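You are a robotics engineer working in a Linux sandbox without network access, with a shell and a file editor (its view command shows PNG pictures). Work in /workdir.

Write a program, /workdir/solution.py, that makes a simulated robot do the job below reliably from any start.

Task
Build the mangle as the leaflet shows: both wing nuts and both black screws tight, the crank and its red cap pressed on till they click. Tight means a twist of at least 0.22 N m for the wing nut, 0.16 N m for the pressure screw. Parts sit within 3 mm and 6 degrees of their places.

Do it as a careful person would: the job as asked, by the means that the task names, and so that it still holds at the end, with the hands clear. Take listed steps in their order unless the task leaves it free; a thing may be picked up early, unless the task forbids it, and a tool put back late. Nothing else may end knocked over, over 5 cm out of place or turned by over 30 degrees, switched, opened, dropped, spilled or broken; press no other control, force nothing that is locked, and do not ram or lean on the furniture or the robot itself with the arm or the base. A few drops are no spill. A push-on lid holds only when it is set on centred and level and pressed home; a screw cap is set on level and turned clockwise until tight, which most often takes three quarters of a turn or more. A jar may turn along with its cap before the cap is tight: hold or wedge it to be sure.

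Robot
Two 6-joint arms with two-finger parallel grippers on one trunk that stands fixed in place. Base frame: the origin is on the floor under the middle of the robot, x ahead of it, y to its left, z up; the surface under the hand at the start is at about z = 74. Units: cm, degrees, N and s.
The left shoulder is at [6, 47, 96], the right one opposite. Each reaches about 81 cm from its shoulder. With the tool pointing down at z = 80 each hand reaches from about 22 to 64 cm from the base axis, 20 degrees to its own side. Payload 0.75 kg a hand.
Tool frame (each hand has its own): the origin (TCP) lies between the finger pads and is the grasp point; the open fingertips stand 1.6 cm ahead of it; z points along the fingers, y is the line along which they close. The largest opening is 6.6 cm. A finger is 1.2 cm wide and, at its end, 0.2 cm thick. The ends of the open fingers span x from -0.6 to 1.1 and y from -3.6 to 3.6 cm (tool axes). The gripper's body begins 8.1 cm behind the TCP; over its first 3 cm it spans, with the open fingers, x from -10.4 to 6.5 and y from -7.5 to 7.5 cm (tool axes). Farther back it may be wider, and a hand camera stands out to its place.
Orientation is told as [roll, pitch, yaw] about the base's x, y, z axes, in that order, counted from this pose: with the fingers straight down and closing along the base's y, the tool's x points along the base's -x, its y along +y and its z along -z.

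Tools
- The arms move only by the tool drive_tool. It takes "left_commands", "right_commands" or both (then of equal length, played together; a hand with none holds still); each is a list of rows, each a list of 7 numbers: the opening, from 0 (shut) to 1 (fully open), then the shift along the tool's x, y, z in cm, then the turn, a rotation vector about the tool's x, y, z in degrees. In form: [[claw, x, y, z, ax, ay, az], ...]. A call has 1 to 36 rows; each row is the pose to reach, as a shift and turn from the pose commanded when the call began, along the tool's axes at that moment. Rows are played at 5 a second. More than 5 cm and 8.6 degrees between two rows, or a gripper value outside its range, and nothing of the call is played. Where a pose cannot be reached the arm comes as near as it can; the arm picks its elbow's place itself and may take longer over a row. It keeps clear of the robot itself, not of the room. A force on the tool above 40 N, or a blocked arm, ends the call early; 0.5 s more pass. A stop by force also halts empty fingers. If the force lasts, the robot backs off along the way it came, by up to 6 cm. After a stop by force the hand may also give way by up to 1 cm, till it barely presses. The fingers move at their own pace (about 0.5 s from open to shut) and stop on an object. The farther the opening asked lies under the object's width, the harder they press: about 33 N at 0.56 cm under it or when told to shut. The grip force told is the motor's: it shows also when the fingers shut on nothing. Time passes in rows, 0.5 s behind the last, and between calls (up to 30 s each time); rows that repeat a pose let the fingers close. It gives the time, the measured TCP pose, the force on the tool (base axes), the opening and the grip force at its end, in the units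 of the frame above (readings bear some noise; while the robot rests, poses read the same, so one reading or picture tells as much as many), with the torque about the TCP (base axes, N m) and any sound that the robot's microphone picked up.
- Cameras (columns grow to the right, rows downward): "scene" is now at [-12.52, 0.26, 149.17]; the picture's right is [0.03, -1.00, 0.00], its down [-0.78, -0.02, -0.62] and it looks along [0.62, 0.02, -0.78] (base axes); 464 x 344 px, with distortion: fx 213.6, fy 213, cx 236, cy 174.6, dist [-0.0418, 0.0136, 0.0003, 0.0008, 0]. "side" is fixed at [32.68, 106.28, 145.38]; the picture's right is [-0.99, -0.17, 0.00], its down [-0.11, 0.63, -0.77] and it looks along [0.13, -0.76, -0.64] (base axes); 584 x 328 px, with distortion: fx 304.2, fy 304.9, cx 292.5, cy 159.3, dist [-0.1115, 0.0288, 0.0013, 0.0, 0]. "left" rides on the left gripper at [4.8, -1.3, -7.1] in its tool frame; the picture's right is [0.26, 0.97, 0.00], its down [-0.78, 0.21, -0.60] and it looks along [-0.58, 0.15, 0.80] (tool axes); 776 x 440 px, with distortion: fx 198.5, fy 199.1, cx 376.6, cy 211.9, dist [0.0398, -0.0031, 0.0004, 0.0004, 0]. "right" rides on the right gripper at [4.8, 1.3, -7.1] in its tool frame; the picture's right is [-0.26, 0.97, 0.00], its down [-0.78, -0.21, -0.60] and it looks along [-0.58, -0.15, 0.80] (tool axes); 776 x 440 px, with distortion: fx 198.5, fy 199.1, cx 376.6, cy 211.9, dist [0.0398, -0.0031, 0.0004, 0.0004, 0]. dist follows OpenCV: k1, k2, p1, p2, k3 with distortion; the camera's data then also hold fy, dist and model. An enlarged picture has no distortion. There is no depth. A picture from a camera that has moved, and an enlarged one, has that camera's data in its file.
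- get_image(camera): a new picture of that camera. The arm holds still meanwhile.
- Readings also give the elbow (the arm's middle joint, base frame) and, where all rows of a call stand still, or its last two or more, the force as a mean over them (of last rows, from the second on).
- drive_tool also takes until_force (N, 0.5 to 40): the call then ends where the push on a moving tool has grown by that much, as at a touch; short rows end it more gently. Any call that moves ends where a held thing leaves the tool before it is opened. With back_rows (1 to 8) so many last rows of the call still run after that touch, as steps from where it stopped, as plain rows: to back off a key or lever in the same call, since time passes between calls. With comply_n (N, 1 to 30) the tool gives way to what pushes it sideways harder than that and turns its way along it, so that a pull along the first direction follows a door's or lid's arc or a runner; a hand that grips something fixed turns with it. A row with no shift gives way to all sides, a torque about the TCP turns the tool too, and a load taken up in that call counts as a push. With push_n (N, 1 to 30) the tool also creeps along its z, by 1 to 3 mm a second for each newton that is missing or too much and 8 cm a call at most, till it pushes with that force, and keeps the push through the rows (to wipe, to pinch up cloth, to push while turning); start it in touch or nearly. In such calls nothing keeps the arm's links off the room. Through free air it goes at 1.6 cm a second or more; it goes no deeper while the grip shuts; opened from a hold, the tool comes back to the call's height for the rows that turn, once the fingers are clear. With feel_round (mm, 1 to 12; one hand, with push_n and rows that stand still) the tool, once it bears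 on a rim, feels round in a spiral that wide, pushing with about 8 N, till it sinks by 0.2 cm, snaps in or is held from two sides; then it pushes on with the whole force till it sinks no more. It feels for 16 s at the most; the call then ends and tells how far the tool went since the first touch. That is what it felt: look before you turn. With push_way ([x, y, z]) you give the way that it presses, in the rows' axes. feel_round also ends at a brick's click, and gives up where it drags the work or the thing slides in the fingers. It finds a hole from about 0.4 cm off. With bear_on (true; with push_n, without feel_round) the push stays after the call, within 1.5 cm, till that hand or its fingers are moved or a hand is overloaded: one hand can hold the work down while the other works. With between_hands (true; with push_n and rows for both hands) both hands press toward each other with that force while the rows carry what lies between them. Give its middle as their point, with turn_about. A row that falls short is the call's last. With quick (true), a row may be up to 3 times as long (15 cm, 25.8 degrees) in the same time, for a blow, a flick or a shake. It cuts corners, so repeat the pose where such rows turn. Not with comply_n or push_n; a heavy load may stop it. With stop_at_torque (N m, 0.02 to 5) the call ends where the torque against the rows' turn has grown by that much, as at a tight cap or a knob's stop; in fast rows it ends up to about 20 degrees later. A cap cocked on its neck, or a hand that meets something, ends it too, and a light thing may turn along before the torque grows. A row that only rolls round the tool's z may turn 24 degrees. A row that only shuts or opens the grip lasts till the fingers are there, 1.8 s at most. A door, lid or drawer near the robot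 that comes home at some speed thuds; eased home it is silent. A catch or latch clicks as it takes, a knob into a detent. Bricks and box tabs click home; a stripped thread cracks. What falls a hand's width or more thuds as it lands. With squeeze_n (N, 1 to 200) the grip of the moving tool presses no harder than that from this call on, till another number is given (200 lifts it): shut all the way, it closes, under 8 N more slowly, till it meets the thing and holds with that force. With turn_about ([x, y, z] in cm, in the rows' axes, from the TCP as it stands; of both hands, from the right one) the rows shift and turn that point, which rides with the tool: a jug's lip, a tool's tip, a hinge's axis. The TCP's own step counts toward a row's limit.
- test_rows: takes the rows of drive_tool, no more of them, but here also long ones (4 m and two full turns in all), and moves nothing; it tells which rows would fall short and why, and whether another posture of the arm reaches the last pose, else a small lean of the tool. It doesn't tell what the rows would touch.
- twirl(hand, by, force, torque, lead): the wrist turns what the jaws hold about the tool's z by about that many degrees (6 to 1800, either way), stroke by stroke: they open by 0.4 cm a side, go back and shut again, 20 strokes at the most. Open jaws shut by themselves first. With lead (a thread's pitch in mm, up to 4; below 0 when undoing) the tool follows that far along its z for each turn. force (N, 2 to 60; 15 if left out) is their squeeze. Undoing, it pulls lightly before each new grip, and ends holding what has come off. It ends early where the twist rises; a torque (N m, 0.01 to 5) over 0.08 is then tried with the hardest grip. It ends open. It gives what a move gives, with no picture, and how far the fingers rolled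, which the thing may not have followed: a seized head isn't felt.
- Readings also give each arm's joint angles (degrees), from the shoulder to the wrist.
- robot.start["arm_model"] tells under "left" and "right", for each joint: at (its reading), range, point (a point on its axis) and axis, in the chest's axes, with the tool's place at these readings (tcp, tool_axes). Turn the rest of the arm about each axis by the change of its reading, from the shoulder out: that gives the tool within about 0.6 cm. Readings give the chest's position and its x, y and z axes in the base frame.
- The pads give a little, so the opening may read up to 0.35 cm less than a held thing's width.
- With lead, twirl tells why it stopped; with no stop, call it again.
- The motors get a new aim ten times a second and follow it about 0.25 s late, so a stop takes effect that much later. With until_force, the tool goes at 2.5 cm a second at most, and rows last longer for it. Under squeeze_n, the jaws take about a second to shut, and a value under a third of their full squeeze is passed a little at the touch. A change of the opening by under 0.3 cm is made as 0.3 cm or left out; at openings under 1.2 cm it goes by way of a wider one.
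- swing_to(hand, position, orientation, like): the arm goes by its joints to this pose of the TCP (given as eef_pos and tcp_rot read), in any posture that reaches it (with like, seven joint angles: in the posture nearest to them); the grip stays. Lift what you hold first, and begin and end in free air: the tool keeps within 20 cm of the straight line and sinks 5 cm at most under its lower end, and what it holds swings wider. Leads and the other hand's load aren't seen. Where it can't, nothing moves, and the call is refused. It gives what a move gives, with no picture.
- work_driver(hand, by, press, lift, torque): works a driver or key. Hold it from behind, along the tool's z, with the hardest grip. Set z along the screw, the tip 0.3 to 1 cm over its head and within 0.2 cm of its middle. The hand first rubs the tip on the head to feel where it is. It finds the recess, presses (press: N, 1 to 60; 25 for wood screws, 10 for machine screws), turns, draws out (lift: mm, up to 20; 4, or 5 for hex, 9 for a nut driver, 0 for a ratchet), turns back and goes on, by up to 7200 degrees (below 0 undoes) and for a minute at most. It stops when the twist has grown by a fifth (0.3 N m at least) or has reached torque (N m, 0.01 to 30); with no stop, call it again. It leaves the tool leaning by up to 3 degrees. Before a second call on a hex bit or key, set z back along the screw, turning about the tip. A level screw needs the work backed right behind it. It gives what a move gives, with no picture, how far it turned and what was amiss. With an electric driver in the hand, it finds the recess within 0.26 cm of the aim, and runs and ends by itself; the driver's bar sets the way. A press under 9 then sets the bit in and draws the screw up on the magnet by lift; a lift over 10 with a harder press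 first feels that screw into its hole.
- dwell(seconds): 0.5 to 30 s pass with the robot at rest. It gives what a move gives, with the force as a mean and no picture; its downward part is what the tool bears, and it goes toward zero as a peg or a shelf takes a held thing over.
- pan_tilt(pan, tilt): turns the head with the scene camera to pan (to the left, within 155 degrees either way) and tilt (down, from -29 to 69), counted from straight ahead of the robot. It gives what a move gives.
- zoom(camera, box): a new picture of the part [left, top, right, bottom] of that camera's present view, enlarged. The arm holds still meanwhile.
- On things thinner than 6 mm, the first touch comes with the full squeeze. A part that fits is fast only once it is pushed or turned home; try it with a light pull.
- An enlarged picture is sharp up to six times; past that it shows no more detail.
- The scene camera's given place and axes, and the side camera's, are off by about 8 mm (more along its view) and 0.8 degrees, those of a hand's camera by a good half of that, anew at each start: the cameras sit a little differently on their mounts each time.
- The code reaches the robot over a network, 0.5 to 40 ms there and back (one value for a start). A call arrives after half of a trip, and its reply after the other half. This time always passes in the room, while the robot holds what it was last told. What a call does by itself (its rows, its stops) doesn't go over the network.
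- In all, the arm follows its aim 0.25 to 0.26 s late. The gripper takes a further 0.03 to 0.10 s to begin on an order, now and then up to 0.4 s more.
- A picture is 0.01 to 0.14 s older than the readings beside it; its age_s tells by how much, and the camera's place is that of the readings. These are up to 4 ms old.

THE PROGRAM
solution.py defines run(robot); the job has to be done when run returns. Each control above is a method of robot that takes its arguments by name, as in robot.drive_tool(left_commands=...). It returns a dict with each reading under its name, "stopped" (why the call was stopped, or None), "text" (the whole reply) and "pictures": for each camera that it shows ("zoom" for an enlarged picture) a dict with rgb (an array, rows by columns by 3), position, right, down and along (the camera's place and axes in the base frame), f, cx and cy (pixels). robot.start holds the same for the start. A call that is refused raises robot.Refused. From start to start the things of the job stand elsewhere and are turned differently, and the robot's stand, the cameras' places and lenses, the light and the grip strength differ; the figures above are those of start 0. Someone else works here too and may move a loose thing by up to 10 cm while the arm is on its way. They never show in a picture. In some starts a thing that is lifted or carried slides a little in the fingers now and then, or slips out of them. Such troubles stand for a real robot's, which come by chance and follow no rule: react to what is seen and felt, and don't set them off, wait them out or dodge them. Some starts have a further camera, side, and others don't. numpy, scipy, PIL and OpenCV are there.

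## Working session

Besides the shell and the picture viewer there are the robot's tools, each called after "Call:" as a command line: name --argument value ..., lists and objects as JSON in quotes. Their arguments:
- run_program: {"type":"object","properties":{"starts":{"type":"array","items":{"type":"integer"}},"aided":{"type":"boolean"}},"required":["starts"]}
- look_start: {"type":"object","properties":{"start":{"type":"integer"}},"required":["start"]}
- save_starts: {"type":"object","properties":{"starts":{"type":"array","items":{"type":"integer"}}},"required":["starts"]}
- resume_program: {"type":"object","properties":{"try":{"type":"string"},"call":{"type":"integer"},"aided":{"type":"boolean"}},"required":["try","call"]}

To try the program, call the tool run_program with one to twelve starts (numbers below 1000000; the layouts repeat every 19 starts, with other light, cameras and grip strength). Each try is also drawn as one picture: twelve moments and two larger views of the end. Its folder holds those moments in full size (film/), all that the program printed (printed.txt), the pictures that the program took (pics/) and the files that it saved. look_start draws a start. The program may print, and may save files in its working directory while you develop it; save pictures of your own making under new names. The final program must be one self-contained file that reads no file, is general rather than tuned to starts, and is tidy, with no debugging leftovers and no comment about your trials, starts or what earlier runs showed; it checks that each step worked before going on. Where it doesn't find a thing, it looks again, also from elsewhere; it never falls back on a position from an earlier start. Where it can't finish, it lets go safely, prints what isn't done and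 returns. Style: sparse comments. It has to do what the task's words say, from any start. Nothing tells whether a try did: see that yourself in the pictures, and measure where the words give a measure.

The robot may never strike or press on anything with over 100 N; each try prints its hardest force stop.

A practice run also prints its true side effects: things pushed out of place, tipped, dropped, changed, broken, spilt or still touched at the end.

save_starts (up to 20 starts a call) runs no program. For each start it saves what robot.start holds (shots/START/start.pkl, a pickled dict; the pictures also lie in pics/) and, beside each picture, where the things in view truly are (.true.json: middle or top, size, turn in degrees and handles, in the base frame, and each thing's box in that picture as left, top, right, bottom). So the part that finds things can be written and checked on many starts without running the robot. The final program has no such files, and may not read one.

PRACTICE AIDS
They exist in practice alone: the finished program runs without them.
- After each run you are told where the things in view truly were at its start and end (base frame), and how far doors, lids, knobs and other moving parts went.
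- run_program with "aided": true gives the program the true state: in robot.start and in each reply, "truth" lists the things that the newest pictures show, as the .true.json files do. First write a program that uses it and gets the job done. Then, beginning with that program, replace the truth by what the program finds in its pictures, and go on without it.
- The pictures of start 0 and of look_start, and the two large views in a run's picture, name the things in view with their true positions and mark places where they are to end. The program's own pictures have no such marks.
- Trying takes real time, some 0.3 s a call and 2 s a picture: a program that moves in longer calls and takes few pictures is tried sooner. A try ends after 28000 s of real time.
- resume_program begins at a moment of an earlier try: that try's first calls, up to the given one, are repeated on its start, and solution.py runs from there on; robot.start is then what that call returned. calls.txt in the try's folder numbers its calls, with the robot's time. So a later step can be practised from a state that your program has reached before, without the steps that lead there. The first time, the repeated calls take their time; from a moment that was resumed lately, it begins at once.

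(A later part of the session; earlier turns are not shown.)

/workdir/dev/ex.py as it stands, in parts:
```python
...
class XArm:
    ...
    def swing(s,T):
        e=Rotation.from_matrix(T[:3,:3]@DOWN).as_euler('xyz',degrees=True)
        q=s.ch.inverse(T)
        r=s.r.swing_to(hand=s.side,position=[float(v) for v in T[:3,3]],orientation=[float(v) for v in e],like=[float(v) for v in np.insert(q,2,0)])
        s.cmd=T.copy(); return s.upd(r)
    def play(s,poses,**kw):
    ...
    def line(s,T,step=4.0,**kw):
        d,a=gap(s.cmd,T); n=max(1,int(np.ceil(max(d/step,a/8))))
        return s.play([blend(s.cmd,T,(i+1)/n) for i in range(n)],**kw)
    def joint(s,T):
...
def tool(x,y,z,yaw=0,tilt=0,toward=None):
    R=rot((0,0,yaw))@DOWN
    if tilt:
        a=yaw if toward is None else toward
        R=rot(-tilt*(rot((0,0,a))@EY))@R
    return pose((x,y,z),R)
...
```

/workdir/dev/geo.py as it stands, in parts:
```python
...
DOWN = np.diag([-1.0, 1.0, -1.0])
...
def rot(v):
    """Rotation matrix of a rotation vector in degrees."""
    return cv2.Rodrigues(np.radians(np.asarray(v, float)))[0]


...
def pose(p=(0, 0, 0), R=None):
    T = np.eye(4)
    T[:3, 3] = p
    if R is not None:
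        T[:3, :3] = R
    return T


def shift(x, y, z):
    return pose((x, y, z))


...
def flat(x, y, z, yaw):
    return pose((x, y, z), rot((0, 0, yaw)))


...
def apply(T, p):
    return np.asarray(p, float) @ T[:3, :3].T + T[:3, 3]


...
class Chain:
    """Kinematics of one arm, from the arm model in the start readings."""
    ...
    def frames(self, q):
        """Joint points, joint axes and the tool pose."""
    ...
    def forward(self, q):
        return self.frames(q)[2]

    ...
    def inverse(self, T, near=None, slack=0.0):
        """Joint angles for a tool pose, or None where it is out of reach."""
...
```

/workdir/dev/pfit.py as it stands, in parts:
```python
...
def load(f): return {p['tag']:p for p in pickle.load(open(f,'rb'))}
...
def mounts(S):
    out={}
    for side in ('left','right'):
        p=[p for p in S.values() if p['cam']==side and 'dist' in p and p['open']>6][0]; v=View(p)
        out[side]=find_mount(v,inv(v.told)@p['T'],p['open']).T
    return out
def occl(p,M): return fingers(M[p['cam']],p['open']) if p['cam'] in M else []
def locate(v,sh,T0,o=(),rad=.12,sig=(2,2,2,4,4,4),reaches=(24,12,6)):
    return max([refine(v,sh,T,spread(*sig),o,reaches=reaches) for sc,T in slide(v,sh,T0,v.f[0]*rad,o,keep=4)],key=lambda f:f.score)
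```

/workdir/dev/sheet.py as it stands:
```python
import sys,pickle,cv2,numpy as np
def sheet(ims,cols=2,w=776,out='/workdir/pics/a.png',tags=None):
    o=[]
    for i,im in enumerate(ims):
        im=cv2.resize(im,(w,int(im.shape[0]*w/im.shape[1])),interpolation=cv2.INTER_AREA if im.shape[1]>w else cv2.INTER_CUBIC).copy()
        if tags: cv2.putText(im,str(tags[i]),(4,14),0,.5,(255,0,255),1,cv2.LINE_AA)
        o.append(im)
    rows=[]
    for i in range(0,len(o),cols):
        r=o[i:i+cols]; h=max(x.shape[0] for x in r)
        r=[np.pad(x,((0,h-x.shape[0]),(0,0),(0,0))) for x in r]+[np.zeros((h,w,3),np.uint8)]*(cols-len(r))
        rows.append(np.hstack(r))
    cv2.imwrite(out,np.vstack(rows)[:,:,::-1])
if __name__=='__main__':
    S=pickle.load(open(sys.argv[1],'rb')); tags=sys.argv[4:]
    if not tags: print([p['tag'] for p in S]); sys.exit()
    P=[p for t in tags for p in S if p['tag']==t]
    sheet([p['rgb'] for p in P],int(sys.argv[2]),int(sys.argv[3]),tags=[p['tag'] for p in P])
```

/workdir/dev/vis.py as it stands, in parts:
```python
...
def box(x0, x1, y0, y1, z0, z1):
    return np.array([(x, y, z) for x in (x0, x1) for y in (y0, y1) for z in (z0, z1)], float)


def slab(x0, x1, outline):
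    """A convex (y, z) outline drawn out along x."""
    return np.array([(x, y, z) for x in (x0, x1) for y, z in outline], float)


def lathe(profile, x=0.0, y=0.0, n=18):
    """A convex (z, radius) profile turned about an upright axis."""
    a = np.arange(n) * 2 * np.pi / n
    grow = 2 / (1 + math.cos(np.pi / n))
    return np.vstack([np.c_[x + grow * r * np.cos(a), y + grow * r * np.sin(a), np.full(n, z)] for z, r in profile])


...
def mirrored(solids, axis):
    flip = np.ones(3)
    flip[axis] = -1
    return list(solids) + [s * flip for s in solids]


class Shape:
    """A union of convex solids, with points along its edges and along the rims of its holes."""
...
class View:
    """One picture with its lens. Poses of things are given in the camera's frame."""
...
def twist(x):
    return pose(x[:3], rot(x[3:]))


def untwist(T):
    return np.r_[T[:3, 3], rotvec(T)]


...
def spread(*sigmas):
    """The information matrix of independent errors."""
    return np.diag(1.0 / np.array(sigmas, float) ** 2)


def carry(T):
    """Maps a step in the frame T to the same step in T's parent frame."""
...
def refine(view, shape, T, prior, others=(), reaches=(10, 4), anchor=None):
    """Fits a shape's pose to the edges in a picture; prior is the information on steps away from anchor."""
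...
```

View /workdir/pics/a.png

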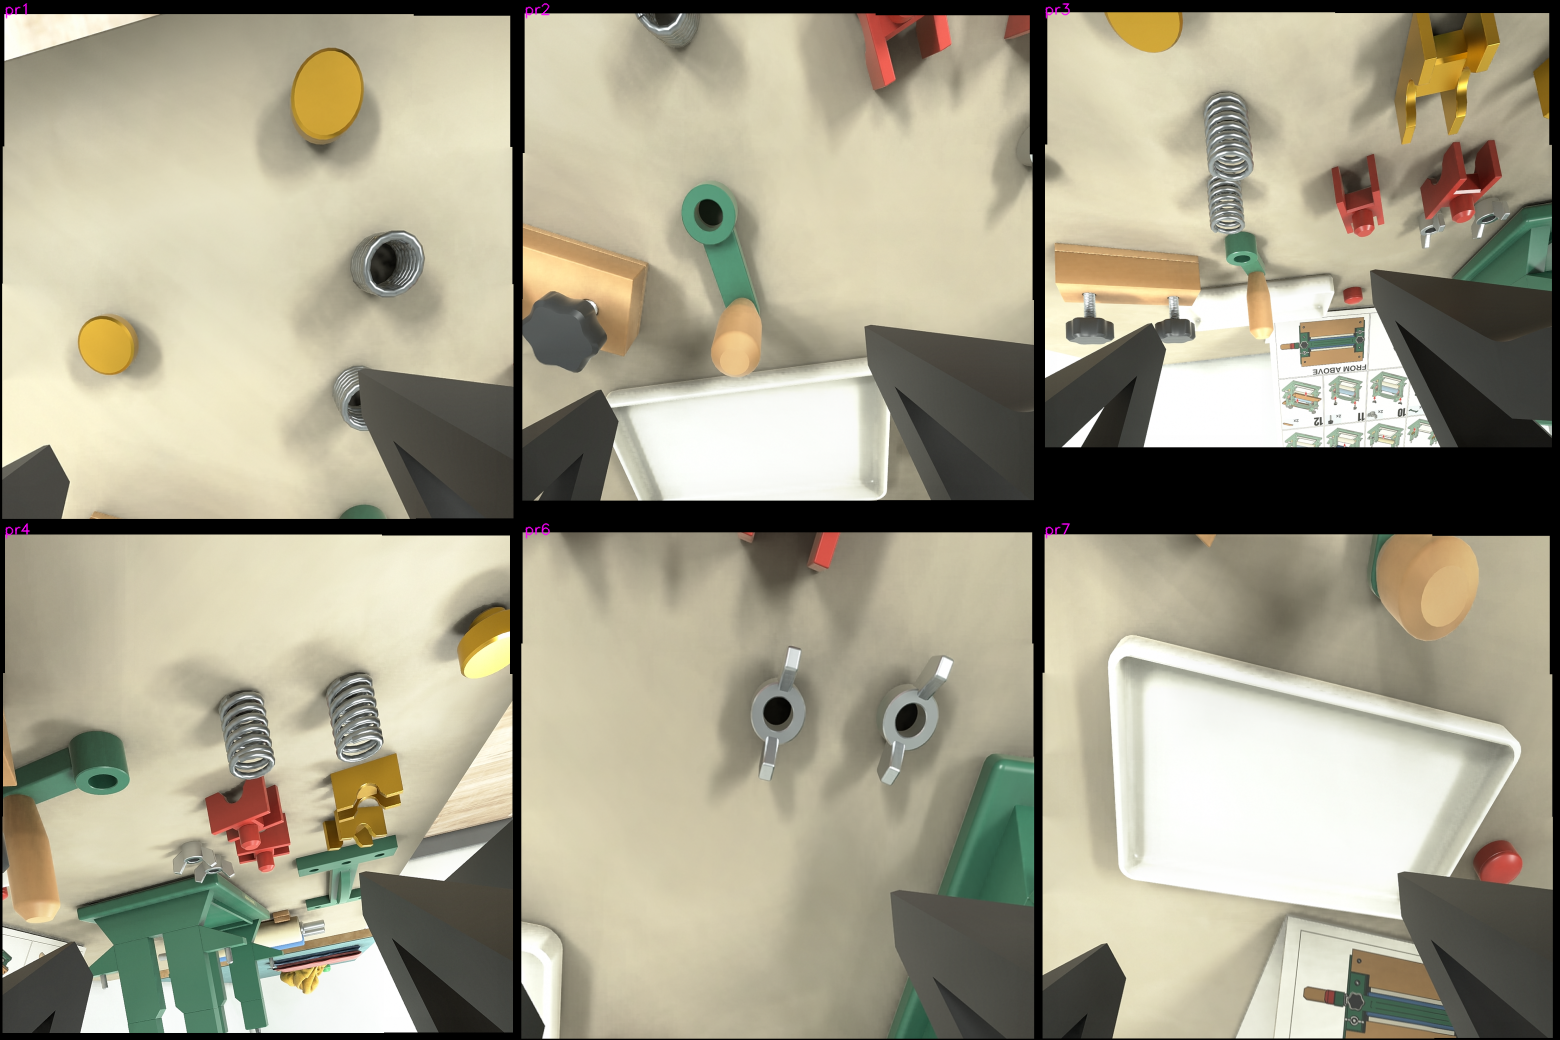

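```bash
cd /workdir; cat >> dev/shapes.py <<'E'


WALL_X, STUD_Y, POST_TOP, STUD_TOP = 10.5, 3.1, 16.2, 19.6
BRACKET_TOP, BRACKET_PIN_Y = 6.8, 6.8


def frame_shape():
    half = [slab(9.8, 11.2, [(0.81, 4.2), (4.6, 4.2), (4.6, 12.2), (1.5, 12.2), (0.81, 11.42)]),
            box(9.8, 11.2, 1.5, 4.6, 12.2, POST_TOP - 0.05),
            slab(9.8, 11.2, [(4.6, 4.2), (8.6, 6.22), (8.6, BRACKET_TOP), (4.6, BRACKET_TOP)]),
            lathe([(BRACKET_TOP, 0.3), (8.2, 0.3), (8.35, 0.16)], WALL_X, BRACKET_PIN_Y, 12)]
    wall = mirrored(half, 1) + [slab(9.8, 11.2, [(-6.38, 1.2), (6.38, 1.2), (4.6, 4.2), (-4.6, 4.2)]),
                                box(8.63, 8.93, -5.17, 5.17, 1.2, 1.78)]
    solids = mirrored(wall, 0) + mirrored([box(-8.93, 8.93, 5.17, 5.47, 1.2, 1.78)], 1)
    solids.append(np.vstack([box(-12.2, 12.2, -7.5, 7.5, 0.15, 1.05), box(-12.05, 12.05, -7.35, 7.35, 0, 1.2)]))
    for k in (1, -1):
        solids.append(lathe([(POST_TOP - 0.05, 0.38), (19.35, 0.38), (19.5, 0.24)], k * WALL_X, k * STUD_Y, 12))
        solids.append(lathe([(POST_TOP - 0.05, 0.37), (17.12, 0.37), (17.27, 0.23)], k * WALL_X, -k * STUD_Y, 12))
    return Shape(solids, step=0.25, only=lambda p: p[:, 2] > 0.5)
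E
cat > dev/t5.py <<'E'
from pfit import *
S=load('/workdir/runs/007_start3/shots.pkl'); F=flat(47.1,16.1,74,-86); M=mounts(S); sh=frame_shape()
st=pickle.load(open('/workdir/runs/007_start3/start.pkl','rb'))
D={'left':[],'right':[]}
for k,p in S.items():
    if '_g' in k: continue
    v=View(p); f=locate(v,sh,inv(v.told)@F,occl(p,M),reaches=(16,8,4,3))
    D[p['cam']].append(dict(k=k,T=p['T'],q=p['q'],cmd=p['cmd'],X=inv(M[p['cam']])@f.T,score=f.score,info=f.info))
pickle.dump((D,st),open('cal3.pkl','wb'))
for side in D:
    print(np.array([d['score'] for d in D[side]]))
    for a,b in zip(D[side],D[side][1:]):
        if b['k'].endswith('_z'): print(b['k'],untwist(a['X']@inv(b['X'])))
E
cat > dev/t6.py <<'E'
from pfit import *
D,st=pickle.load(open('cal3.pkl','rb')); F0=flat(47.1,16.1,74,-86)
for side in D:
    ch=Chain(st,side); d=[x for x in D[side] if x['score']>.45 and not x['k'].endswith('z')]
    def tq(q):
        pts,ax,T=ch.frames(q); cs=[(pts[1]+pts[2])/2,(pts[2]+pts[3])/2,pts[3]+T[:3,2]*9]; ms=[.8,1.0,1.0]; out=np.zeros(6)
        for j in range(6):
            for c,m,l in zip(cs,ms,(1,2,5)):
                if l>=j: out[j]+=ax[j]@np.cross(c-pts[j],[0,0,-9.8*m])/100
        return out
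    for x in d:
        x['q']=ch.inverse(x['T'],x['q']); x['tq']=tq(x['q']); x['qc']=ch.inverse(x['cmd'],x['q']); x['lag']=x['qc']-x['q']
    def res(p,use):
        p=p*use; r=[]
        for x in d:
            q=x['q']+p[:6]+p[6:12]*x['tq']+p[24:30]*np.tanh(x['tq']/.05)+p[30:36]*x['lag']+p[36:42]*np.sin(np.radians(x['q']))+p[42:48]*np.cos(np.radians(x['q']))
            T=ch.forward(q)@twist(p[12:18]); e=untwist(inv(T)@F0@twist(p[18:24])@inv(x['X'])); r.append(e)
        return np.array(r)
    for name,sel in (('off',[0]),('off+flex',[0,1]),('+tool',[0,1,2]),('+frame',[0,1,2,3]),('+lash',[0,1,2,3,4]),('+lag',[0,1,2,3,4,5]),('+sin',[0,1,2,3,4,5,6,7])):
        use=np.zeros(48)
        for s in sel: use[6*s:6*s+6]=1
        r=optimize.least_squares(lambda p:np.r_[(res(p,use)/[.1,.1,.1,.2,.2,.2]).ravel(),p/3],np.zeros(48),loss='soft_l1')
        e=res(r.x,use); print(side,name,1.48*np.median(np.abs(e),0),e.std(0))
        if name in('+frame','+lag'): print(r.x.reshape(-1,6)[:len(sel)])
E
cd dev; python3 t5.py; python3 t6.py
```

```text
[0.64 0.54 0.62 0.64 0.62 0.62 0.61 0.61 0.68 0.57 0.64 0.61 0.6  0.5  0.5  0.51 0.52 0.63 0.62 0.55 0.64 0.64 0.64 0.62 0.62 0.64 0.71 0.62 0.66 0.63 0.61 0.62 0.61 0.6  0.61 0.67 0.58 0.64 0.62
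 0.57 0.63 0.65 0.64 0.63 0.71 0.58 0.58 0.62 0.54 0.6  0.59 0.59 0.59 0.65 0.61 0.57 0.63 0.61 0.61 0.6  0.61 0.62 0.67 0.64 0.61 0.58 0.57 0.63 0.64 0.65 0.62 0.71 0.53 0.67 0.57 0.64 0.65 0.67
 0.66 0.68 0.72]
left5_z [ 0.    0.01  0.    0.01  0.31 -0.14]
left10_z [ 0.29 -0.49 -1.3  -0.86  0.89  0.05]
left15_z [ 0.01 -0.    0.01  0.03  0.    0.09]
left20_z [-0.04  0.06 -0.06  0.18  0.15  0.07]
left25_z [ 0.14 -0.02 -0.03 -0.02 -0.27 -0.06]
left30_z [-0.08  0.03  0.03 -0.1   0.2  -0.08]
left35_z [ 0.41 -0.58 -0.6  -0.51  0.19 -0.67]
left40_z [ 0.03 -0.   -0.02 -0.08 -0.06 -0.02]
left45_z [-0.09  0.12  0.09  0.09  0.12 -0.07]
[0.67 0.64 0.64 0.64 0.57 0.55 0.56 0.55 0.56 0.56 0.61 0.55 0.67 0.55 0.54 0.54 0.54 0.65 0.6  0.63 0.66 0.66 0.58 0.58 0.57 0.58 0.52 0.58 0.59 0.59 0.56 0.73 0.71 0.7  0.71 0.76 0.59 0.   0.64
 0.65 0.69 0.69 0.7  0.74 0.61]
right5_z [ 0.01  0.39 -0.27  0.98  0.34  0.24]
right10_z [ 0.37  0.35 -0.   -0.21 -0.32  0.32]
right15_z [-0.09 -0.86  1.47  0.2  -1.78 -1.68]
right20_z [-5.26  0.95  2.22  2.39  0.24  1.91]
right25_z [-0.04 -0.02  0.95  1.94 -1.05 -0.69]
left off [0.11 0.09 0.14 0.18 0.18 0.15] [0.26 0.31 0.4  0.53 0.38 0.22]
left off+flex [0.11 0.08 0.09 0.24 0.21 0.15] [0.24 0.31 0.37 0.49 0.39 0.22]
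left +tool [0.11 0.09 0.1  0.25 0.22 0.15] [0.24 0.31 0.36 0.49 0.39 0.2 ]
left +frame [0.07 0.05 0.07 0.19 0.14 0.13] [0.24 0.29 0.3  0.49 0.37 0.21]
[[ 0.13  0.41  0.78 -0.73  1.21 -0.59]
 [-0.   -0.01 -0.12 -0.13  0.24  0.  ]
 [-0.02  0.    0.11  0.08 -0.07  0.59]
 [-0.18 -0.57 -0.15 -0.42  0.08  0.35]]
left +lash [0.08 0.05 0.07 0.18 0.15 0.12] [0.24 0.29 0.3  0.49 0.36 0.21]
left +lag [0.08 0.05 0.07 0.17 0.15 0.14] [0.24 0.29 0.3  0.49 0.36 0.21]
[[ 0.13  0.2   0.34 -0.73  1.23 -0.58]
 [-0.   -0.01 -0.1  -0.63  0.13 -0.  ]
 [-0.02  0.    0.1   0.08 -0.08  0.58]
 [-0.15 -0.56 -0.11 -0.4   0.04  0.35]
 [-0.    0.2   0.34  0.13  0.03 -0.  ]
 [ 0.07  0.01  0.05 -0.01  0.15  0.03]]
left +sin [0.08 0.06 0.08 0.16 0.17 0.12] [0.22 0.28 0.28 0.47 0.36 0.21]
right off [0.15 0.31 0.3  0.24 0.24 0.47] [0.37 0.45 0.25 0.53 0.42 0.76]
right off+flex [0.13 0.2  0.18 0.38 0.22 0.48] [0.38 0.44 0.22 0.52 0.45 0.77]
right +tool [0.12 0.21 0.16 0.33 0.2  0.49] [0.37 0.44 0.22 0.45 0.45 0.77]
right +frame [0.11 0.13 0.14 0.32 0.21 0.5 ] [0.34 0.4  0.23 0.46 0.43 0.76]
[[-0.45  0.94  0.36  0.5   0.77 -1.76]
 [-0.   -0.08  0.1  -0.82  0.92  0.  ]
 [-0.01  0.11  0.12  0.12  0.32 -1.76]
 [ 0.01 -0.42 -0.17  0.36 -0.1   0.02]]
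right +lash [0.13 0.11 0.15 0.26 0.2  0.51] [0.34 0.4  0.23 0.43 0.43 0.76]
right +lag [0.12 0.1  0.13 0.26 0.22 0.52] [0.34 0.4  0.22 0.44 0.44 0.75]
[[-0.42  0.44  0.14  0.44  0.76 -1.73]
 [-0.   -0.08  0.11  0.1  -0.03  0.  ]
 [-0.01  0.13  0.11  0.05  0.31 -1.73]
 [ 0.01 -0.4  -0.16  0.41 -0.11  0.01]
 [ 0.    0.44  0.14 -0.27  0.21  0.  ]
 [-0.08 -0.04 -0.1   0.04 -0.16  0.11]]
right +sin [0.09 0.11 0.1  0.25 0.16 0.4 ] [0.35 0.38 0.19 0.43 0.4  0.72]
```

```bash
cd /workdir; cat > dev/t7.py <<'E'
from pfit import *
S=load('/workdir/runs/007_start3/shots.pkl'); M=mounts(S); sh=frame_shape()
D,st=pickle.load(open('cal3.pkl','rb')); F0=flat(47.1,16.1,74,-86)
for side in D:
    ch=Chain(st,side); d=[x for x in D[side] if x['score']>.3]
    def tq(q):
        pts,ax,T=ch.frames(q); cs=[(pts[1]+pts[2])/2,(pts[2]+pts[3])/2,pts[3]+T[:3,2]*9]; ms=[.8,1.0,1.0]; out=np.zeros(6)
        for j in range(6):
            for c,m,l in zip(cs,ms,(1,2,5)):
                if l>=j: out[j]+=ax[j]@np.cross(c-pts[j],[0,0,-9.8*m])/100
        return out
    for x in d:
        x['q']=ch.inverse(x['T'],x['q']); x['tq']=tq(x['q']); x['qc']=ch.inverse(x['cmd'],x['q']); x['lag']=x['qc']-x['q']
    def pred(p,x):
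        q=x['q']+p[:6]+p[6:12]*x['tq']+p[24:30]*np.tanh(x['tq']/.05)+p[30:36]*np.clip(x['lag'],-.3,.3)+p[36:42]*np.sin(np.radians(x['q']))+p[42:48]*np.cos(np.radians(x['q']))
        return inv(ch.forward(q)@twist(p[12:18]))@F0@twist(p[18:24])
    def res(p,use): return np.array([untwist(inv(pred(p*use,x))@x['X']) for x in d])
    def solve(sel):
        use=np.zeros(48)
        for s in sel: use[6*s:6*s+6]=1
        def f(p):
            e=res(p,use); return np.r_[np.concatenate([x['W']@v for x,v in zip(d,e)]),p/2]
        return optimize.least_squares(f,np.zeros(48),loss='soft_l1').x*use,use
    for it in range(2):
        for x in d:
            C=np.linalg.inv(x['info']+np.eye(6)*.01)*9+carry(inv(x['X']))@np.diag([.05,.05,.05,.1,.1,.1])**2@carry(inv(x['X'])).T; x['W']=np.linalg.cholesky(np.linalg.inv(C)).T
        p,use=solve([0,1,2,3]); ch_=[]
        for x in d:
            v=View(S[x['k']]); T=M[side]@pred(p,x); f=refine(v,sh,T,spread(1,1,1,2,2,2),occl(S[x['k']],M),reaches=(6,4,3))
            ch_.append(f.score-x['score'])
            if f.score>x['score']-.01: x.update(X=inv(M[side])@f.T,score=f.score,info=f.info)
        print(np.sort(ch_)[[0,1,2,-8,-5,-3,-2,-1]])
    for name,sel in (('off',[0,3]),('+flex',[0,1,2,3]),('+lash',[0,1,2,3,4]),('+lag',[0,1,2,3,4,5]),('+sin',[0,1,2,3,4,5,6,7])):
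        p,use=solve(sel); e=np.array([untwist(pred(p,x)@inv(x['X'])) for x in d]); print(side,name,1.48*np.median(np.abs(e),0),e.std(0))
        if name in('+flex','+lag'): print(p.reshape(-1,6)[:len(sel)])
    if side=='left':
        for x,ee in zip(d,e):
            if x['k'][:6] in('left15','left40','left45','left20'): print(x['k'],ee,x['lag'])
E
cd dev; python3 t7.py
```

```text
[-0.01 -0.01 -0.01  0.    0.    0.    0.01  0.09]
[-0. -0. -0.  0.  0.  0.  0.  0.]
left off [0.06 0.05 0.07 0.14 0.14 0.1 ] [0.18 0.16 0.26 0.33 0.27 0.18]
left +flex [0.07 0.06 0.07 0.13 0.13 0.14] [0.18 0.16 0.26 0.33 0.28 0.19]
[[ 0.12  0.05  0.3  -0.76  1.4  -0.6 ]
 [-0.    0.02 -0.05 -0.14  0.03 -0.  ]
 [ 0.   -0.01 -0.03  0.01 -0.1   0.6 ]
 [-0.18 -0.53  0.18 -0.3   0.02  0.31]]
left +lash [0.07 0.06 0.07 0.13 0.12 0.14] [0.18 0.16 0.26 0.33 0.27 0.19]
left +lag [0.07 0.05 0.07 0.13 0.12 0.14] [0.18 0.16 0.26 0.33 0.27 0.19]
[[ 0.11  0.02  0.14 -0.76  1.4  -0.61]
 [-0.    0.02 -0.04 -0.29  0.05  0.  ]
 [ 0.   -0.01 -0.03  0.01 -0.1   0.61]
 [-0.18 -0.53  0.18 -0.31  0.01  0.3 ]
 [-0.    0.02  0.14  0.06 -0.01  0.  ]
 [ 0.03  0.02  0.03  0.06  0.01 -0.  ]]
left +sin [0.08 0.06 0.07 0.14 0.13 0.13] [0.17 0.16 0.24 0.34 0.28 0.19]
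left15 [-0.03 -0.02 -0.03  0.02  0.08 -0.04] [-0.11 -1.88  0.11  0.14 -0.14 -0.25]
left15_0 [-0.02  0.01 -0.01  0.04  0.06  0.03] [ 0.2  -1.7  -0.71 -0.07 -0.05  0.06]
left15_1 [-0.05  0.01 -0.03  0.02  0.12 -0.11] [-0.36 -2.09  0.44  0.33 -0.25  0.19]
left15_2 [-0.02  0.01 -0.05  0.03  0.08 -0.06] [ 0.2  -2.19  0.55  0.31 -0.35  0.01]
left15_z [ 0.    0.01 -0.03  0.07  0.05  0.02] [ 0.2  -2.19  0.55  0.31 -0.35  0.01]
left20 [-0.03 -0.06 -0.04 -0.12 -0.02 -0.18] [ 0.12 -1.17 -0.64 -0.38  0.13  0.64]
left20_0 [-0.01 -0.06 -0.01 -0.1  -0.06 -0.09] [-0.3  -1.1  -1.75  0.24  0.37 -0.54]
left20_1 [ 0.   -0.05 -0.   -0.14 -0.08 -0.03] [ 0.02 -1.08 -1.64  0.14  0.47  0.11]
left20_2 [ 0.01 -0.05  0.   -0.09 -0.12 -0.09] [-0.17 -1.05 -1.47  0.13  0.34  0.1 ]
left20_z [-0.03 -0.01 -0.05  0.04  0.04 -0.02] [-0.17 -1.05 -1.47  0.13  0.34  0.1 ]
left40 [-0.01  0.03  0.03  0.19  0.09 -0.04] [ 0.35 -0.44 -0.08 -0.17  0.04  0.47]
left40_0 [-0.01  0.04  0.    0.14  0.03 -0.  ] [-0.01 -1.97  0.31 -0.34 -0.28  0.26]
left40_1 [-0.01  0.02  0.03  0.18 -0.05  0.  ] [-0.   -1.83  0.07 -0.06 -0.3   0.04]
left40_2 [-0.02  0.01  0.01  0.11  0.14 -0.  ] [ 0.1  -0.26 -1.28  0.02  0.06  0.28]
left40_z [ 0.01  0.   -0.01  0.03  0.08 -0.01] [ 0.1  -0.26 -1.28  0.02  0.06  0.28]
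left45 [-0.02 -0.04 -0.03 -0.04  0.05  0.06] [-0.21 -1.17 -0.76 -0.02 -0.33 -0.3 ]
left45_0 [-0.   -0.05 -0.02 -0.04  0.09  0.07] [-0.24 -0.88 -1.45  0.1   0.41 -0.42]
left45_1 [-0.04 -0.08 -0.05 -0.07  0.09  0.03] [-0.18 -0.26 -1.47 -0.3   0.12 -0.33]
left45_2 [-0.06 -0.08 -0.04 -0.06  0.11 -0.02] [-0.05 -2.11  0.35 -0.11 -0.67  0.26]
left45_z [-0.15  0.03  0.07  0.02  0.21 -0.1 ] [-0.05 -2.11  0.35 -0.11 -0.67  0.26]
[-0.18 -0.02 -0.01  0.01  0.02  0.04  0.12  0.15]
[-0.18 -0.02 -0.02  0.    0.    0.    0.    0.01]
right off [0.21 0.18 0.13 0.33 0.18 0.33] [0.85 0.36 0.4  0.56 0.42 0.76]
right +flex [0.21 0.17 0.14 0.3  0.23 0.31] [0.85 0.36 0.41 0.55 0.42 0.75]
[[-0.37 -0.02  0.43  0.58  2.07 -1.72]
 [-0.    0.02  0.08 -0.42  0.08  0.  ]
 [-0.1   0.05  0.09  0.15  0.03 -1.72]
 [ 0.33 -0.82 -0.49 -0.3  -0.59 -0.18]]
right +lash [0.22 0.18 0.13 0.33 0.24 0.32] [0.85 0.36 0.41 0.55 0.42 0.75]
right +lag [0.21 0.18 0.13 0.32 0.24 0.34] [0.85 0.36 0.41 0.55 0.43 0.75]
[[-0.35  0.07  0.2   0.57  2.12 -1.7 ]
 [-0.    0.01  0.07  0.02  0.05 -0.  ]
 [-0.1   0.05  0.13  0.12  0.03 -1.7 ]
 [ 0.34 -0.83 -0.64 -0.36 -0.67 -0.19]
 [ 0.    0.07  0.2  -0.1   0.04  0.  ]
 [-0.03 -0.05  0.06  0.    0.01 -0.12]]
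right +sin [0.15 0.17 0.12 0.33 0.22 0.31] [0.85 0.34 0.4  0.54 0.44 0.77]
```

```bash
cd /workdir
cat > solution.py <<'E'
import sys; sys.path.insert(0,'/workdir/dev')
from ex import *
def run(robot):
    L=XArm(robot,'left'); R=XArm(robot,'right'); log=[]
    R.swing(tool(25,-45,105,0))
    def go(qs,tag):
        L.play([L.ch.forward(q) for q in qs]); log.append((tag,qs[-1].copy(),L.ch.inverse(L.T,L.q),L.q,L.F,L.last['time']))
    for n,T in enumerate((tool(46,18,103,10),tool(30,40,86,-60),tool(36,30,101,40,30,-20))):
        L.swing(pose(np.r_[T[:2,3],103],T[:3,:3])); L.line(T); q0=L.ch.inverse(T); amp=np.array([.4,1,1,.5,.6,.7])
        for s in list(np.arange(0,2,.25))+list(np.arange(2,-2,-.25))+list(np.arange(-2,0.1,.25)):
            go([q0+amp*s],f'tri{n}')
        go([q0]*5,f'tri{n}')
        for s in (1.5,-1.5,1.3,-1.3,1.2,-1.2,2.5,-2.5):
            go([q0+amp*s],f'jump{n}'); go([q0+amp*s],f'jump{n}')
        for s in (1.5,-1.5):
            go([q0+amp*s]*2+[q0],f'back{n}')
        go([q0+amp*s for s in (2,2,-1.7,-1.7,1.45,1.45,-1.25,-1.25,1.1,1.1,-1,-1,.9,.9,-.8,-.8,.7,.7,-.6,-.6,0)],f'dith{n}')
        L.line(pose(np.r_[T[:2,3],103],T[:3,:3]))
    pickle.dump(log,open('log.pkl','wb'))
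E
cat > dev/plot.py <<'E'
import cv2,numpy as np
def plot(series,w=250,h=250,title=''):
    im=np.full((h,w,3),255,np.uint8); P=np.vstack([np.c_[x,y] for x,y,c in series]); lo,hi=P.min(0),P.max(0); sp=np.maximum(hi-lo,1e-6)
    f=lambda x,y:np.c_[10+(np.asarray(x)-lo[0])/sp[0]*(w-20),h-10-(np.asarray(y)-lo[1])/sp[1]*(h-35)].astype(np.int32)
    for x,y,c in series:
        p=f(x,y); cv2.polylines(im,[p],False,c,1,cv2.LINE_AA)
        for q in p: cv2.circle(im,tuple(map(int,q)),2,c,-1)
    cv2.putText(im,f'{title} x[{lo[0]:.1f},{hi[0]:.1f}] y[{lo[1]:.2f},{hi[1]:.2f}]',(2,12),0,.38,(0,0,0),1,cv2.LINE_AA); cv2.rectangle(im,(0,0),(w-1,h-1),(180,180,180)); return im
E
```

```text
(no output)
```

Call:
run_program --starts '[3]'

```text
start 3: the program crashed; ended at 38 s after 50 calls; force stops 0; side effects: none; picture: runs/009_start3/film.png
truly, at the start (base frame, cm): mangle frame middle [47.1, 16.1, 83.8], turned -86.0 degrees; drip pan middle [54.2, -18.2, 75.0], turned -91.0 degrees; drive roller middle [45.2, 35.1, 76.8], turned -90.0 degrees; pressure roller middle [43.8, 42.7, 76.8], turned -90.0 degrees; top bar middle [28.8, 18.6, 75.3], turned -90.0 degrees; brass bearing middle [28.5, -1.1, 75.1], turned -116.0 degrees; sliding bearing middle [35.3, -3.8, 75.7], turned -97.0 degrees; coil spring middle [33.9, -17.3, 75.4], turned -64.0 degrees; spring button middle [24.4, -17.7, 74.7], turned -75.0 degrees; feed board middle [48.0, 51.3, 74.5], turned -2.0 degrees; brass bearing middle [28.2, -7.7, 75.1], turned -85.0 degrees; sliding bearing middle [35.5, -9.5, 75.7], turned -72.0 degrees; coil spring middle [29.4, -16.3, 75.4], turned -67.0 degrees; spring button middle [30.3, -26.8, 74.7], turned -63.0 degrees; feed board middle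 [52.5, 64.6, 74.5], turned -18.0 degrees; wing nut middle [40.1, 0.6, 75.0], turned -9.0 degrees
truly, at the end (base frame, cm): mangle frame middle [47.1, 16.1, 83.8], turned -86.0 degrees; drip pan middle [54.2, -18.2, 75.0], turned -91.0 degrees; drive roller middle [45.2, 35.1, 76.8], turned -90.0 degrees; pressure roller middle [43.8, 42.7, 76.8], turned -90.0 degrees; top bar middle [28.8, 18.6, 75.3], turned -90.0 degrees; brass bearing middle [28.5, -1.1, 75.1], turned -116.0 degrees; sliding bearing middle [35.3, -3.8, 75.7], turned -97.0 degrees; coil spring middle [33.9, -17.3, 75.4], turned -64.0 degrees; spring button middle [24.4, -17.7, 74.7], turned -75.0 degrees; feed board middle [48.0, 51.3, 74.5], turned -2.0 degrees; brass bearing middle [28.2, -7.7, 75.1], turned -85.0 degrees; sliding bearing middle [35.5, -9.5, 75.7], turned -72.0 degrees; coil spring middle [29.4, -16.3, 75.4], turned -67.0 degrees; spring button middle [30.3, -26.8, 74.7], turned -63.0 degrees; feed board middle [52.5, 64.6, 74.5], turned -18.0 degrees; wing nut middle [40.1, 0.6, 75.0], turned -9.0 degrees
Traceback (most recent call last):
  File "solution.py", line 14, in run
    go([q0+amp*s],f'jump{n}'); go([q0+amp*s],f'jump{n}')
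    ~~^^^^^^^^^^^^^^^^^^^^^^^
  File "solution.py", line 7, in go
    L.play([L.ch.forward(q) for q in qs]); log.append((tag,qs[-1].copy(),L.ch.inverse(L.T,L.q),L.q,L.F,L.last['time']))
    ~~~~~~^^^^^^^^^^^^^^^^^^^^^^^^^^^^^^^
  File "/workdir/dev/ex.py", line 22, in play
    r=s.upd(s.r.drive_tool(**{s.side+'_commands':rows},**kw)); s.cmd=ch[-1].copy()
            ~~~~~~~~~~~~~~^^^^^^^^^^^^^^^^^^^^^^^^^^^^^^^^^^
Refused: row 1 steps farther than a row can; nothing moved
```

```bash
cd /workdir; python3 - <<'E'
import sys; sys.path.insert(0,'dev')
from plot import *; import pickle
np.set_printoptions(precision=2,suppress=True,linewidth=200)
log=pickle.load(open('runs/009_start3/log.pkl','rb')); rows=[]
for n in range(3):
    g=lambda t:(np.array([l[1] for l in log if l[0]==f'{t}{n}']),np.array([l[2] for l in log if l[0]==f'{t}{n}']))
    c,q=g('tri'); c2,q2=g('jump'); q0=c[0]
    rows.append(np.hstack([plot([(c[:,j]-q0[j],q[:,j]-q0[j],(200,0,0)),(c2[:,j]-q0[j],q2[:,j]-q0[j],(0,0,220))],title=f'j{j}') for j in range(6)]))
    print(q0,'dither',g('dith')[1]-q0,'back',g('back')[1]-q0)
cv2.imwrite('pics/a.png',np.vstack(rows))
E
```

```text
Traceback (most recent call last):
  File "<stdin>", line 4, in <module>
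FileNotFoundError: [Errno 2] No such file or directory: 'runs/009_start3/log.pkl'
```

View /workdir/pics/a.png

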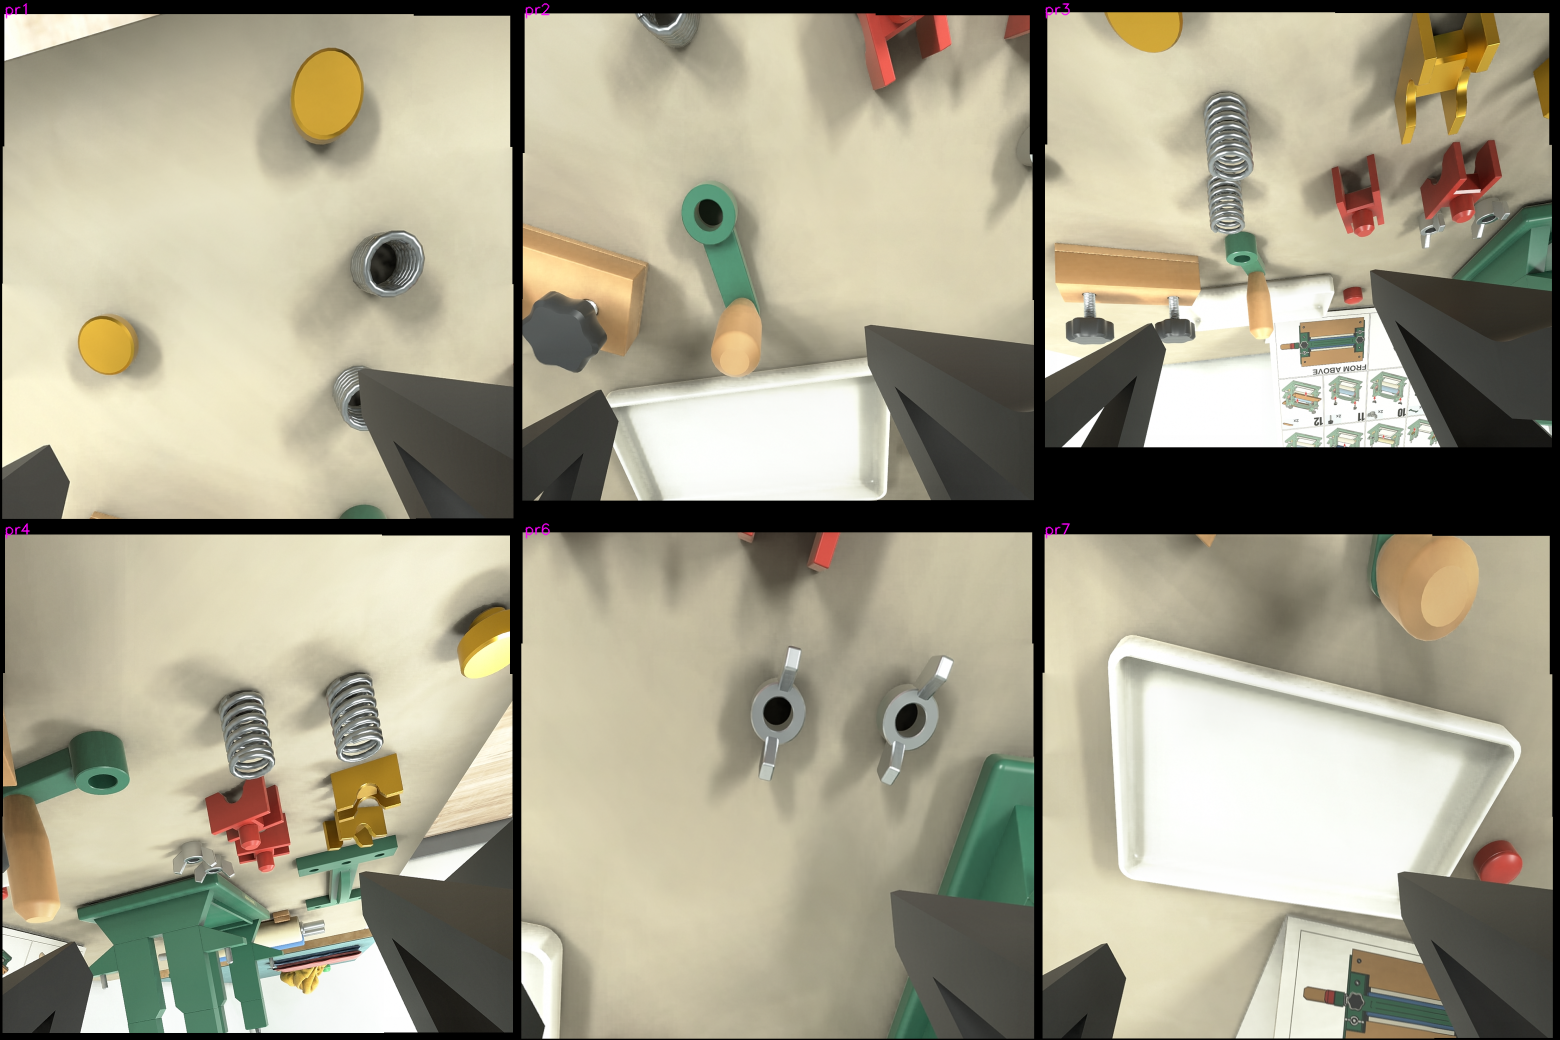

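```bash
cd /workdir; python3 - <<'E'
s=open('solution.py').read()
s=s.replace("        L.play([L.ch.forward(q) for q in qs]);","        qs=[(qs[0]+L.ch.inverse(L.cmd))/2]+qs if gap(L.cmd,L.ch.forward(qs[0]))[0]>3.5 or gap(L.cmd,L.ch.forward(qs[0]))[1]>7 else qs\n        L.play([L.ch.forward(q) for q in qs]);")
s=s.replace("(2,2,-1.7,-1.7,1.45,1.45,-1.25,-1.25,1.1,1.1,-1,-1,.9,.9,-.8,-.8,.7,.7,-.6,-.6,0)","(1.5,1.5,0,-1.4,-1.4,0,1.25,1.25,-1.15,-1.15,1.05,1.05,-1,-1,.9,.9,-.8,-.8,.7,.7,-.6,-.6,0)").replace(",2.5,-2.5","")
s=s.replace("amp=np.array([.4,1,1,.5,.6,.7])","amp=np.array([.4,1,-1,.5,.6,.7])")
open('solution.py','w').write(s)
E
cat > dev/t8.py <<'E'
import sys,glob; sys.path.insert(0,'dev')
from plot import *; import pickle
np.set_printoptions(precision=2,suppress=True,linewidth=200)
log=pickle.load(open(sorted(glob.glob('runs/*/log.pkl'))[-1],'rb')); rows=[]
for n in range(3):
    g=lambda t:(np.array([l[1] for l in log if l[0]==f'{t}{n}']),np.array([l[2] for l in log if l[0]==f'{t}{n}']))
    c,q=g('tri'); c2,q2=g('jump'); q0=c[0]
    rows.append(np.hstack([plot([(c[:,j]-q0[j],q[:,j]-q0[j],(200,0,0)),(c2[:,j]-q0[j],q2[:,j]-q0[j],(0,0,220))],title=f'j{j}') for j in range(6)]))
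    print(q0,'dither',g('dith')[1]-q0,'back',g('back')[1]-q0)
cv2.imwrite('pics/b.png',np.vstack(rows))
E
```

```text
(no output)
```

Call:
run_program --starts '[3]'

```text
start 3: the program ran to its end; ended at 139 s after 157 calls; force stops 0; side effects: none; picture: runs/010_start3/film.png
truly, at the start (base frame, cm): mangle frame middle [47.1, 16.1, 83.8], turned -86.0 degrees; drip pan middle [54.2, -18.2, 75.0], turned -91.0 degrees; drive roller middle [45.2, 35.1, 76.8], turned -90.0 degrees; pressure roller middle [43.8, 42.7, 76.8], turned -90.0 degrees; top bar middle [28.8, 18.6, 75.3], turned -90.0 degrees; brass bearing middle [28.5, -1.1, 75.1], turned -116.0 degrees; sliding bearing middle [35.3, -3.8, 75.7], turned -97.0 degrees; coil spring middle [33.9, -17.3, 75.4], turned -64.0 degrees; spring button middle [24.4, -17.7, 74.7], turned -75.0 degrees; feed board middle [48.0, 51.3, 74.5], turned -2.0 degrees; brass bearing middle [28.2, -7.7, 75.1], turned -85.0 degrees; sliding bearing middle [35.5, -9.5, 75.7], turned -72.0 degrees; coil spring middle [29.4, -16.3, 75.4], turned -67.0 degrees; spring button middle [30.3, -26.8, 74.7], turned -63.0 degrees; feed board middle [52.5, 64.6, 74.5], turned -18.0 degrees; wing nut middle [40.1, 0.6, 75.0], turned -9.0 degrees
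truly, at the end (base frame, cm): mangle frame middle [47.1, 16.1, 83.8], turned -86.0 degrees; drip pan middle [54.2, -18.2, 75.0], turned -91.0 degrees; drive roller middle [45.2, 35.1, 76.8], turned -90.0 degrees; pressure roller middle [43.8, 42.7, 76.8], turned -90.0 degrees; top bar middle [28.8, 18.6, 75.3], turned -90.0 degrees; brass bearing middle [28.5, -1.1, 75.1], turned -116.0 degrees; sliding bearing middle [35.3, -3.8, 75.7], turned -97.0 degrees; coil spring middle [33.9, -17.3, 75.4], turned -64.0 degrees; spring button middle [24.4, -17.7, 74.7], turned -75.0 degrees; feed board middle [48.0, 51.3, 74.5], turned -2.0 degrees; brass bearing middle [28.2, -7.7, 75.1], turned -85.0 degrees; sliding bearing middle [35.5, -9.5, 75.7], turned -72.0 degrees; coil spring middle [29.4, -16.3, 75.4], turned -67.0 degrees; spring button middle [30.3, -26.8, 74.7], turned -63.0 degrees; feed board middle [52.5, 64.6, 74.5], turned -18.0 degrees; wing nut middle [40.1, 0.6, 75.0], turned -9.0 degrees
```

```bash
cd /workdir; python3 dev/t8.py
```

```text
[35.94 28.61 54.71  0.   96.68 45.94] dither [[-0.05  0.92  1.14  0.17 -0.36 -0.04]] back [[ 0.18  2.15 -0.03  0.19  0.    0.38]
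 [-0.31  0.62  0.95 -0.05 -0.08 -0.23]]
[ 16.24  -5.53 138.51   0.    47.02 -43.76] dither [[-0.17  0.39  0.59  0.21 -0.27 -0.42]] back [[ 0.21  0.99 -0.13  0.05  0.27  0.49]
 [-0.23 -0.01  0.99 -0.18 -0.13 -0.4 ]]
[ 33.38 -19.21 124.65  -9.31  45.62  78.18] dither [[-0.3   0.49  0.57  0.29 -0.1  -0.73]] back [[ 0.1   1.1  -0.03  0.39  0.29  0.03]
 [ 0.03  0.03  1.39 -0.4  -0.26  0.39]]
```

View /workdir/pics/b.png

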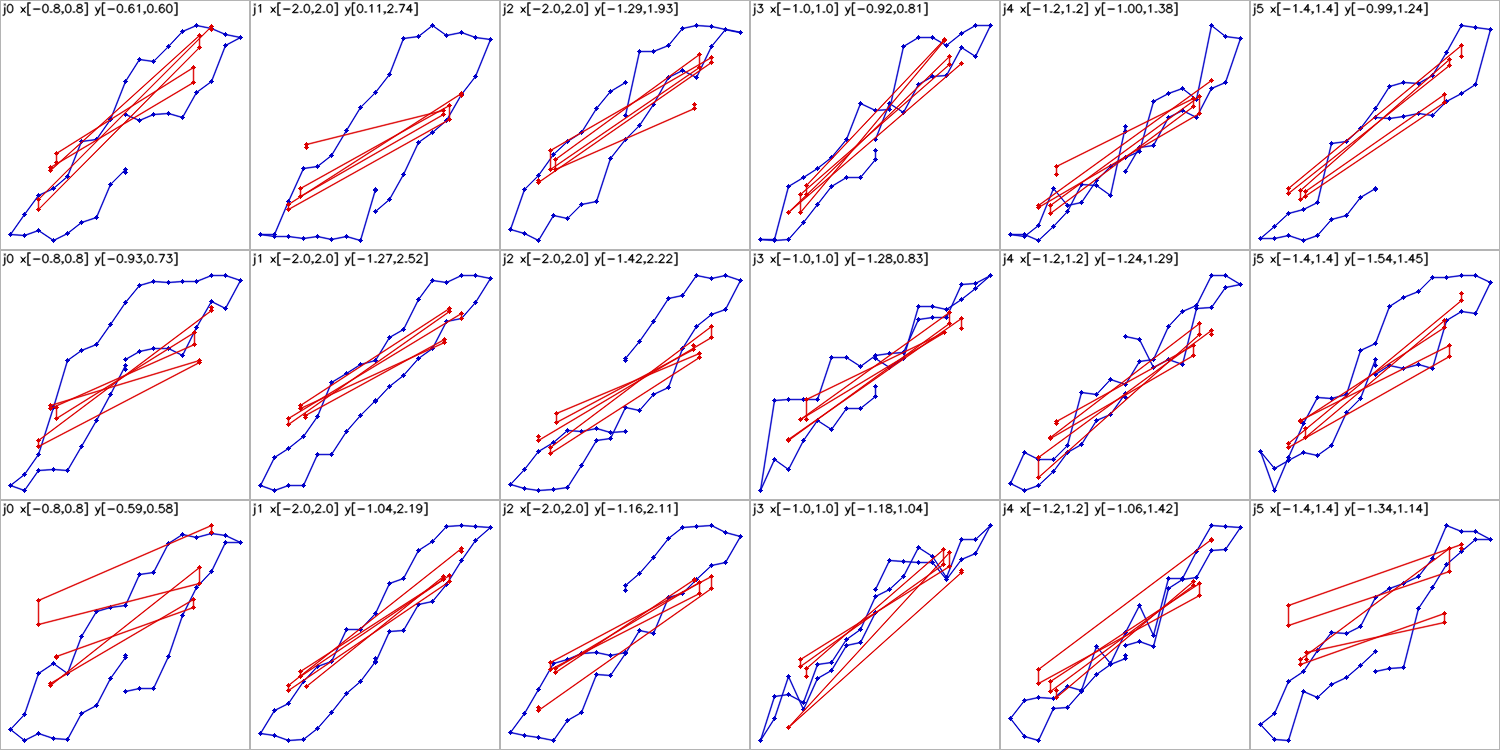

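```bash
cd /workdir; cat > solution.py <<'E'
import sys; sys.path.insert(0,'/workdir/dev')
from ex import *
def run(robot):
    L=XArm(robot,'left'); R=XArm(robot,'right')
    R.swing(tool(25,-45,105,0))
    T=tool(42,22,101,10); L.swing(T); q0=L.ch.inverse(T)
    def go(qs): L.play([L.ch.forward(q) for q in qs]); return L.ch.inverse(L.T,L.q)-q0
    e=np.eye(6)
    print('zero',np.array([go([q0]) for i in range(8)]).std(0))
    for st in (.03,.1,.3):
        Q=np.array([go([q0+e[1]*st*i]) for i in range(1,11)]); print('sh',st,Q.std(0),np.diff(Q[:,1]));
        go([q0-e[1]*2]); go([q0])
    for st in (.03,.1):
        Q=np.array([go([q0+(e[0]+e[2]+e[4]+e[3])*(1.2+st*i)]) for i in range(1,13)]); print('all',st); print(np.diff(Q,axis=0).T[[0,2,3,4]])
        go([q0])
    F=flat(47.1,16.1,74,-86); yaw=4
    P=lambda x,y,z: pose(apply(F,(x,y,z)),rot((0,0,yaw))@DOWN)
    L.joint(P(0,-2.5,26)); L.line(P(0,-2.5,6)); print(L.T[:3,3]-L.cmd[:3,3],L.F)
    c=L.cmd.copy()
    r=L.line(P(0,-2.5,0),step=.4,until_force=4); print(r['text'][:420]); print(L.T[:3,3],L.F)
    for i in range(2): L.play([L.cmd]); print(L.T[:3,3],L.F)
    for i in range(4): L.line(shift(0,0,.2)@L.cmd); print('up',L.T[:3,3],L.F)
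    L.line(shift(0,0,-.6)@L.cmd)
    for i in range(11):
        r=L.line(shift(-.9,-.06,0)@L.cmd,step=.45); print('pull',L.T[:3,3],L.F)
    L.line(shift(1.5,0,0)@L.cmd); L.line(shift(0,0,24)@L.cmd)
E
```

```text
(no output)
```

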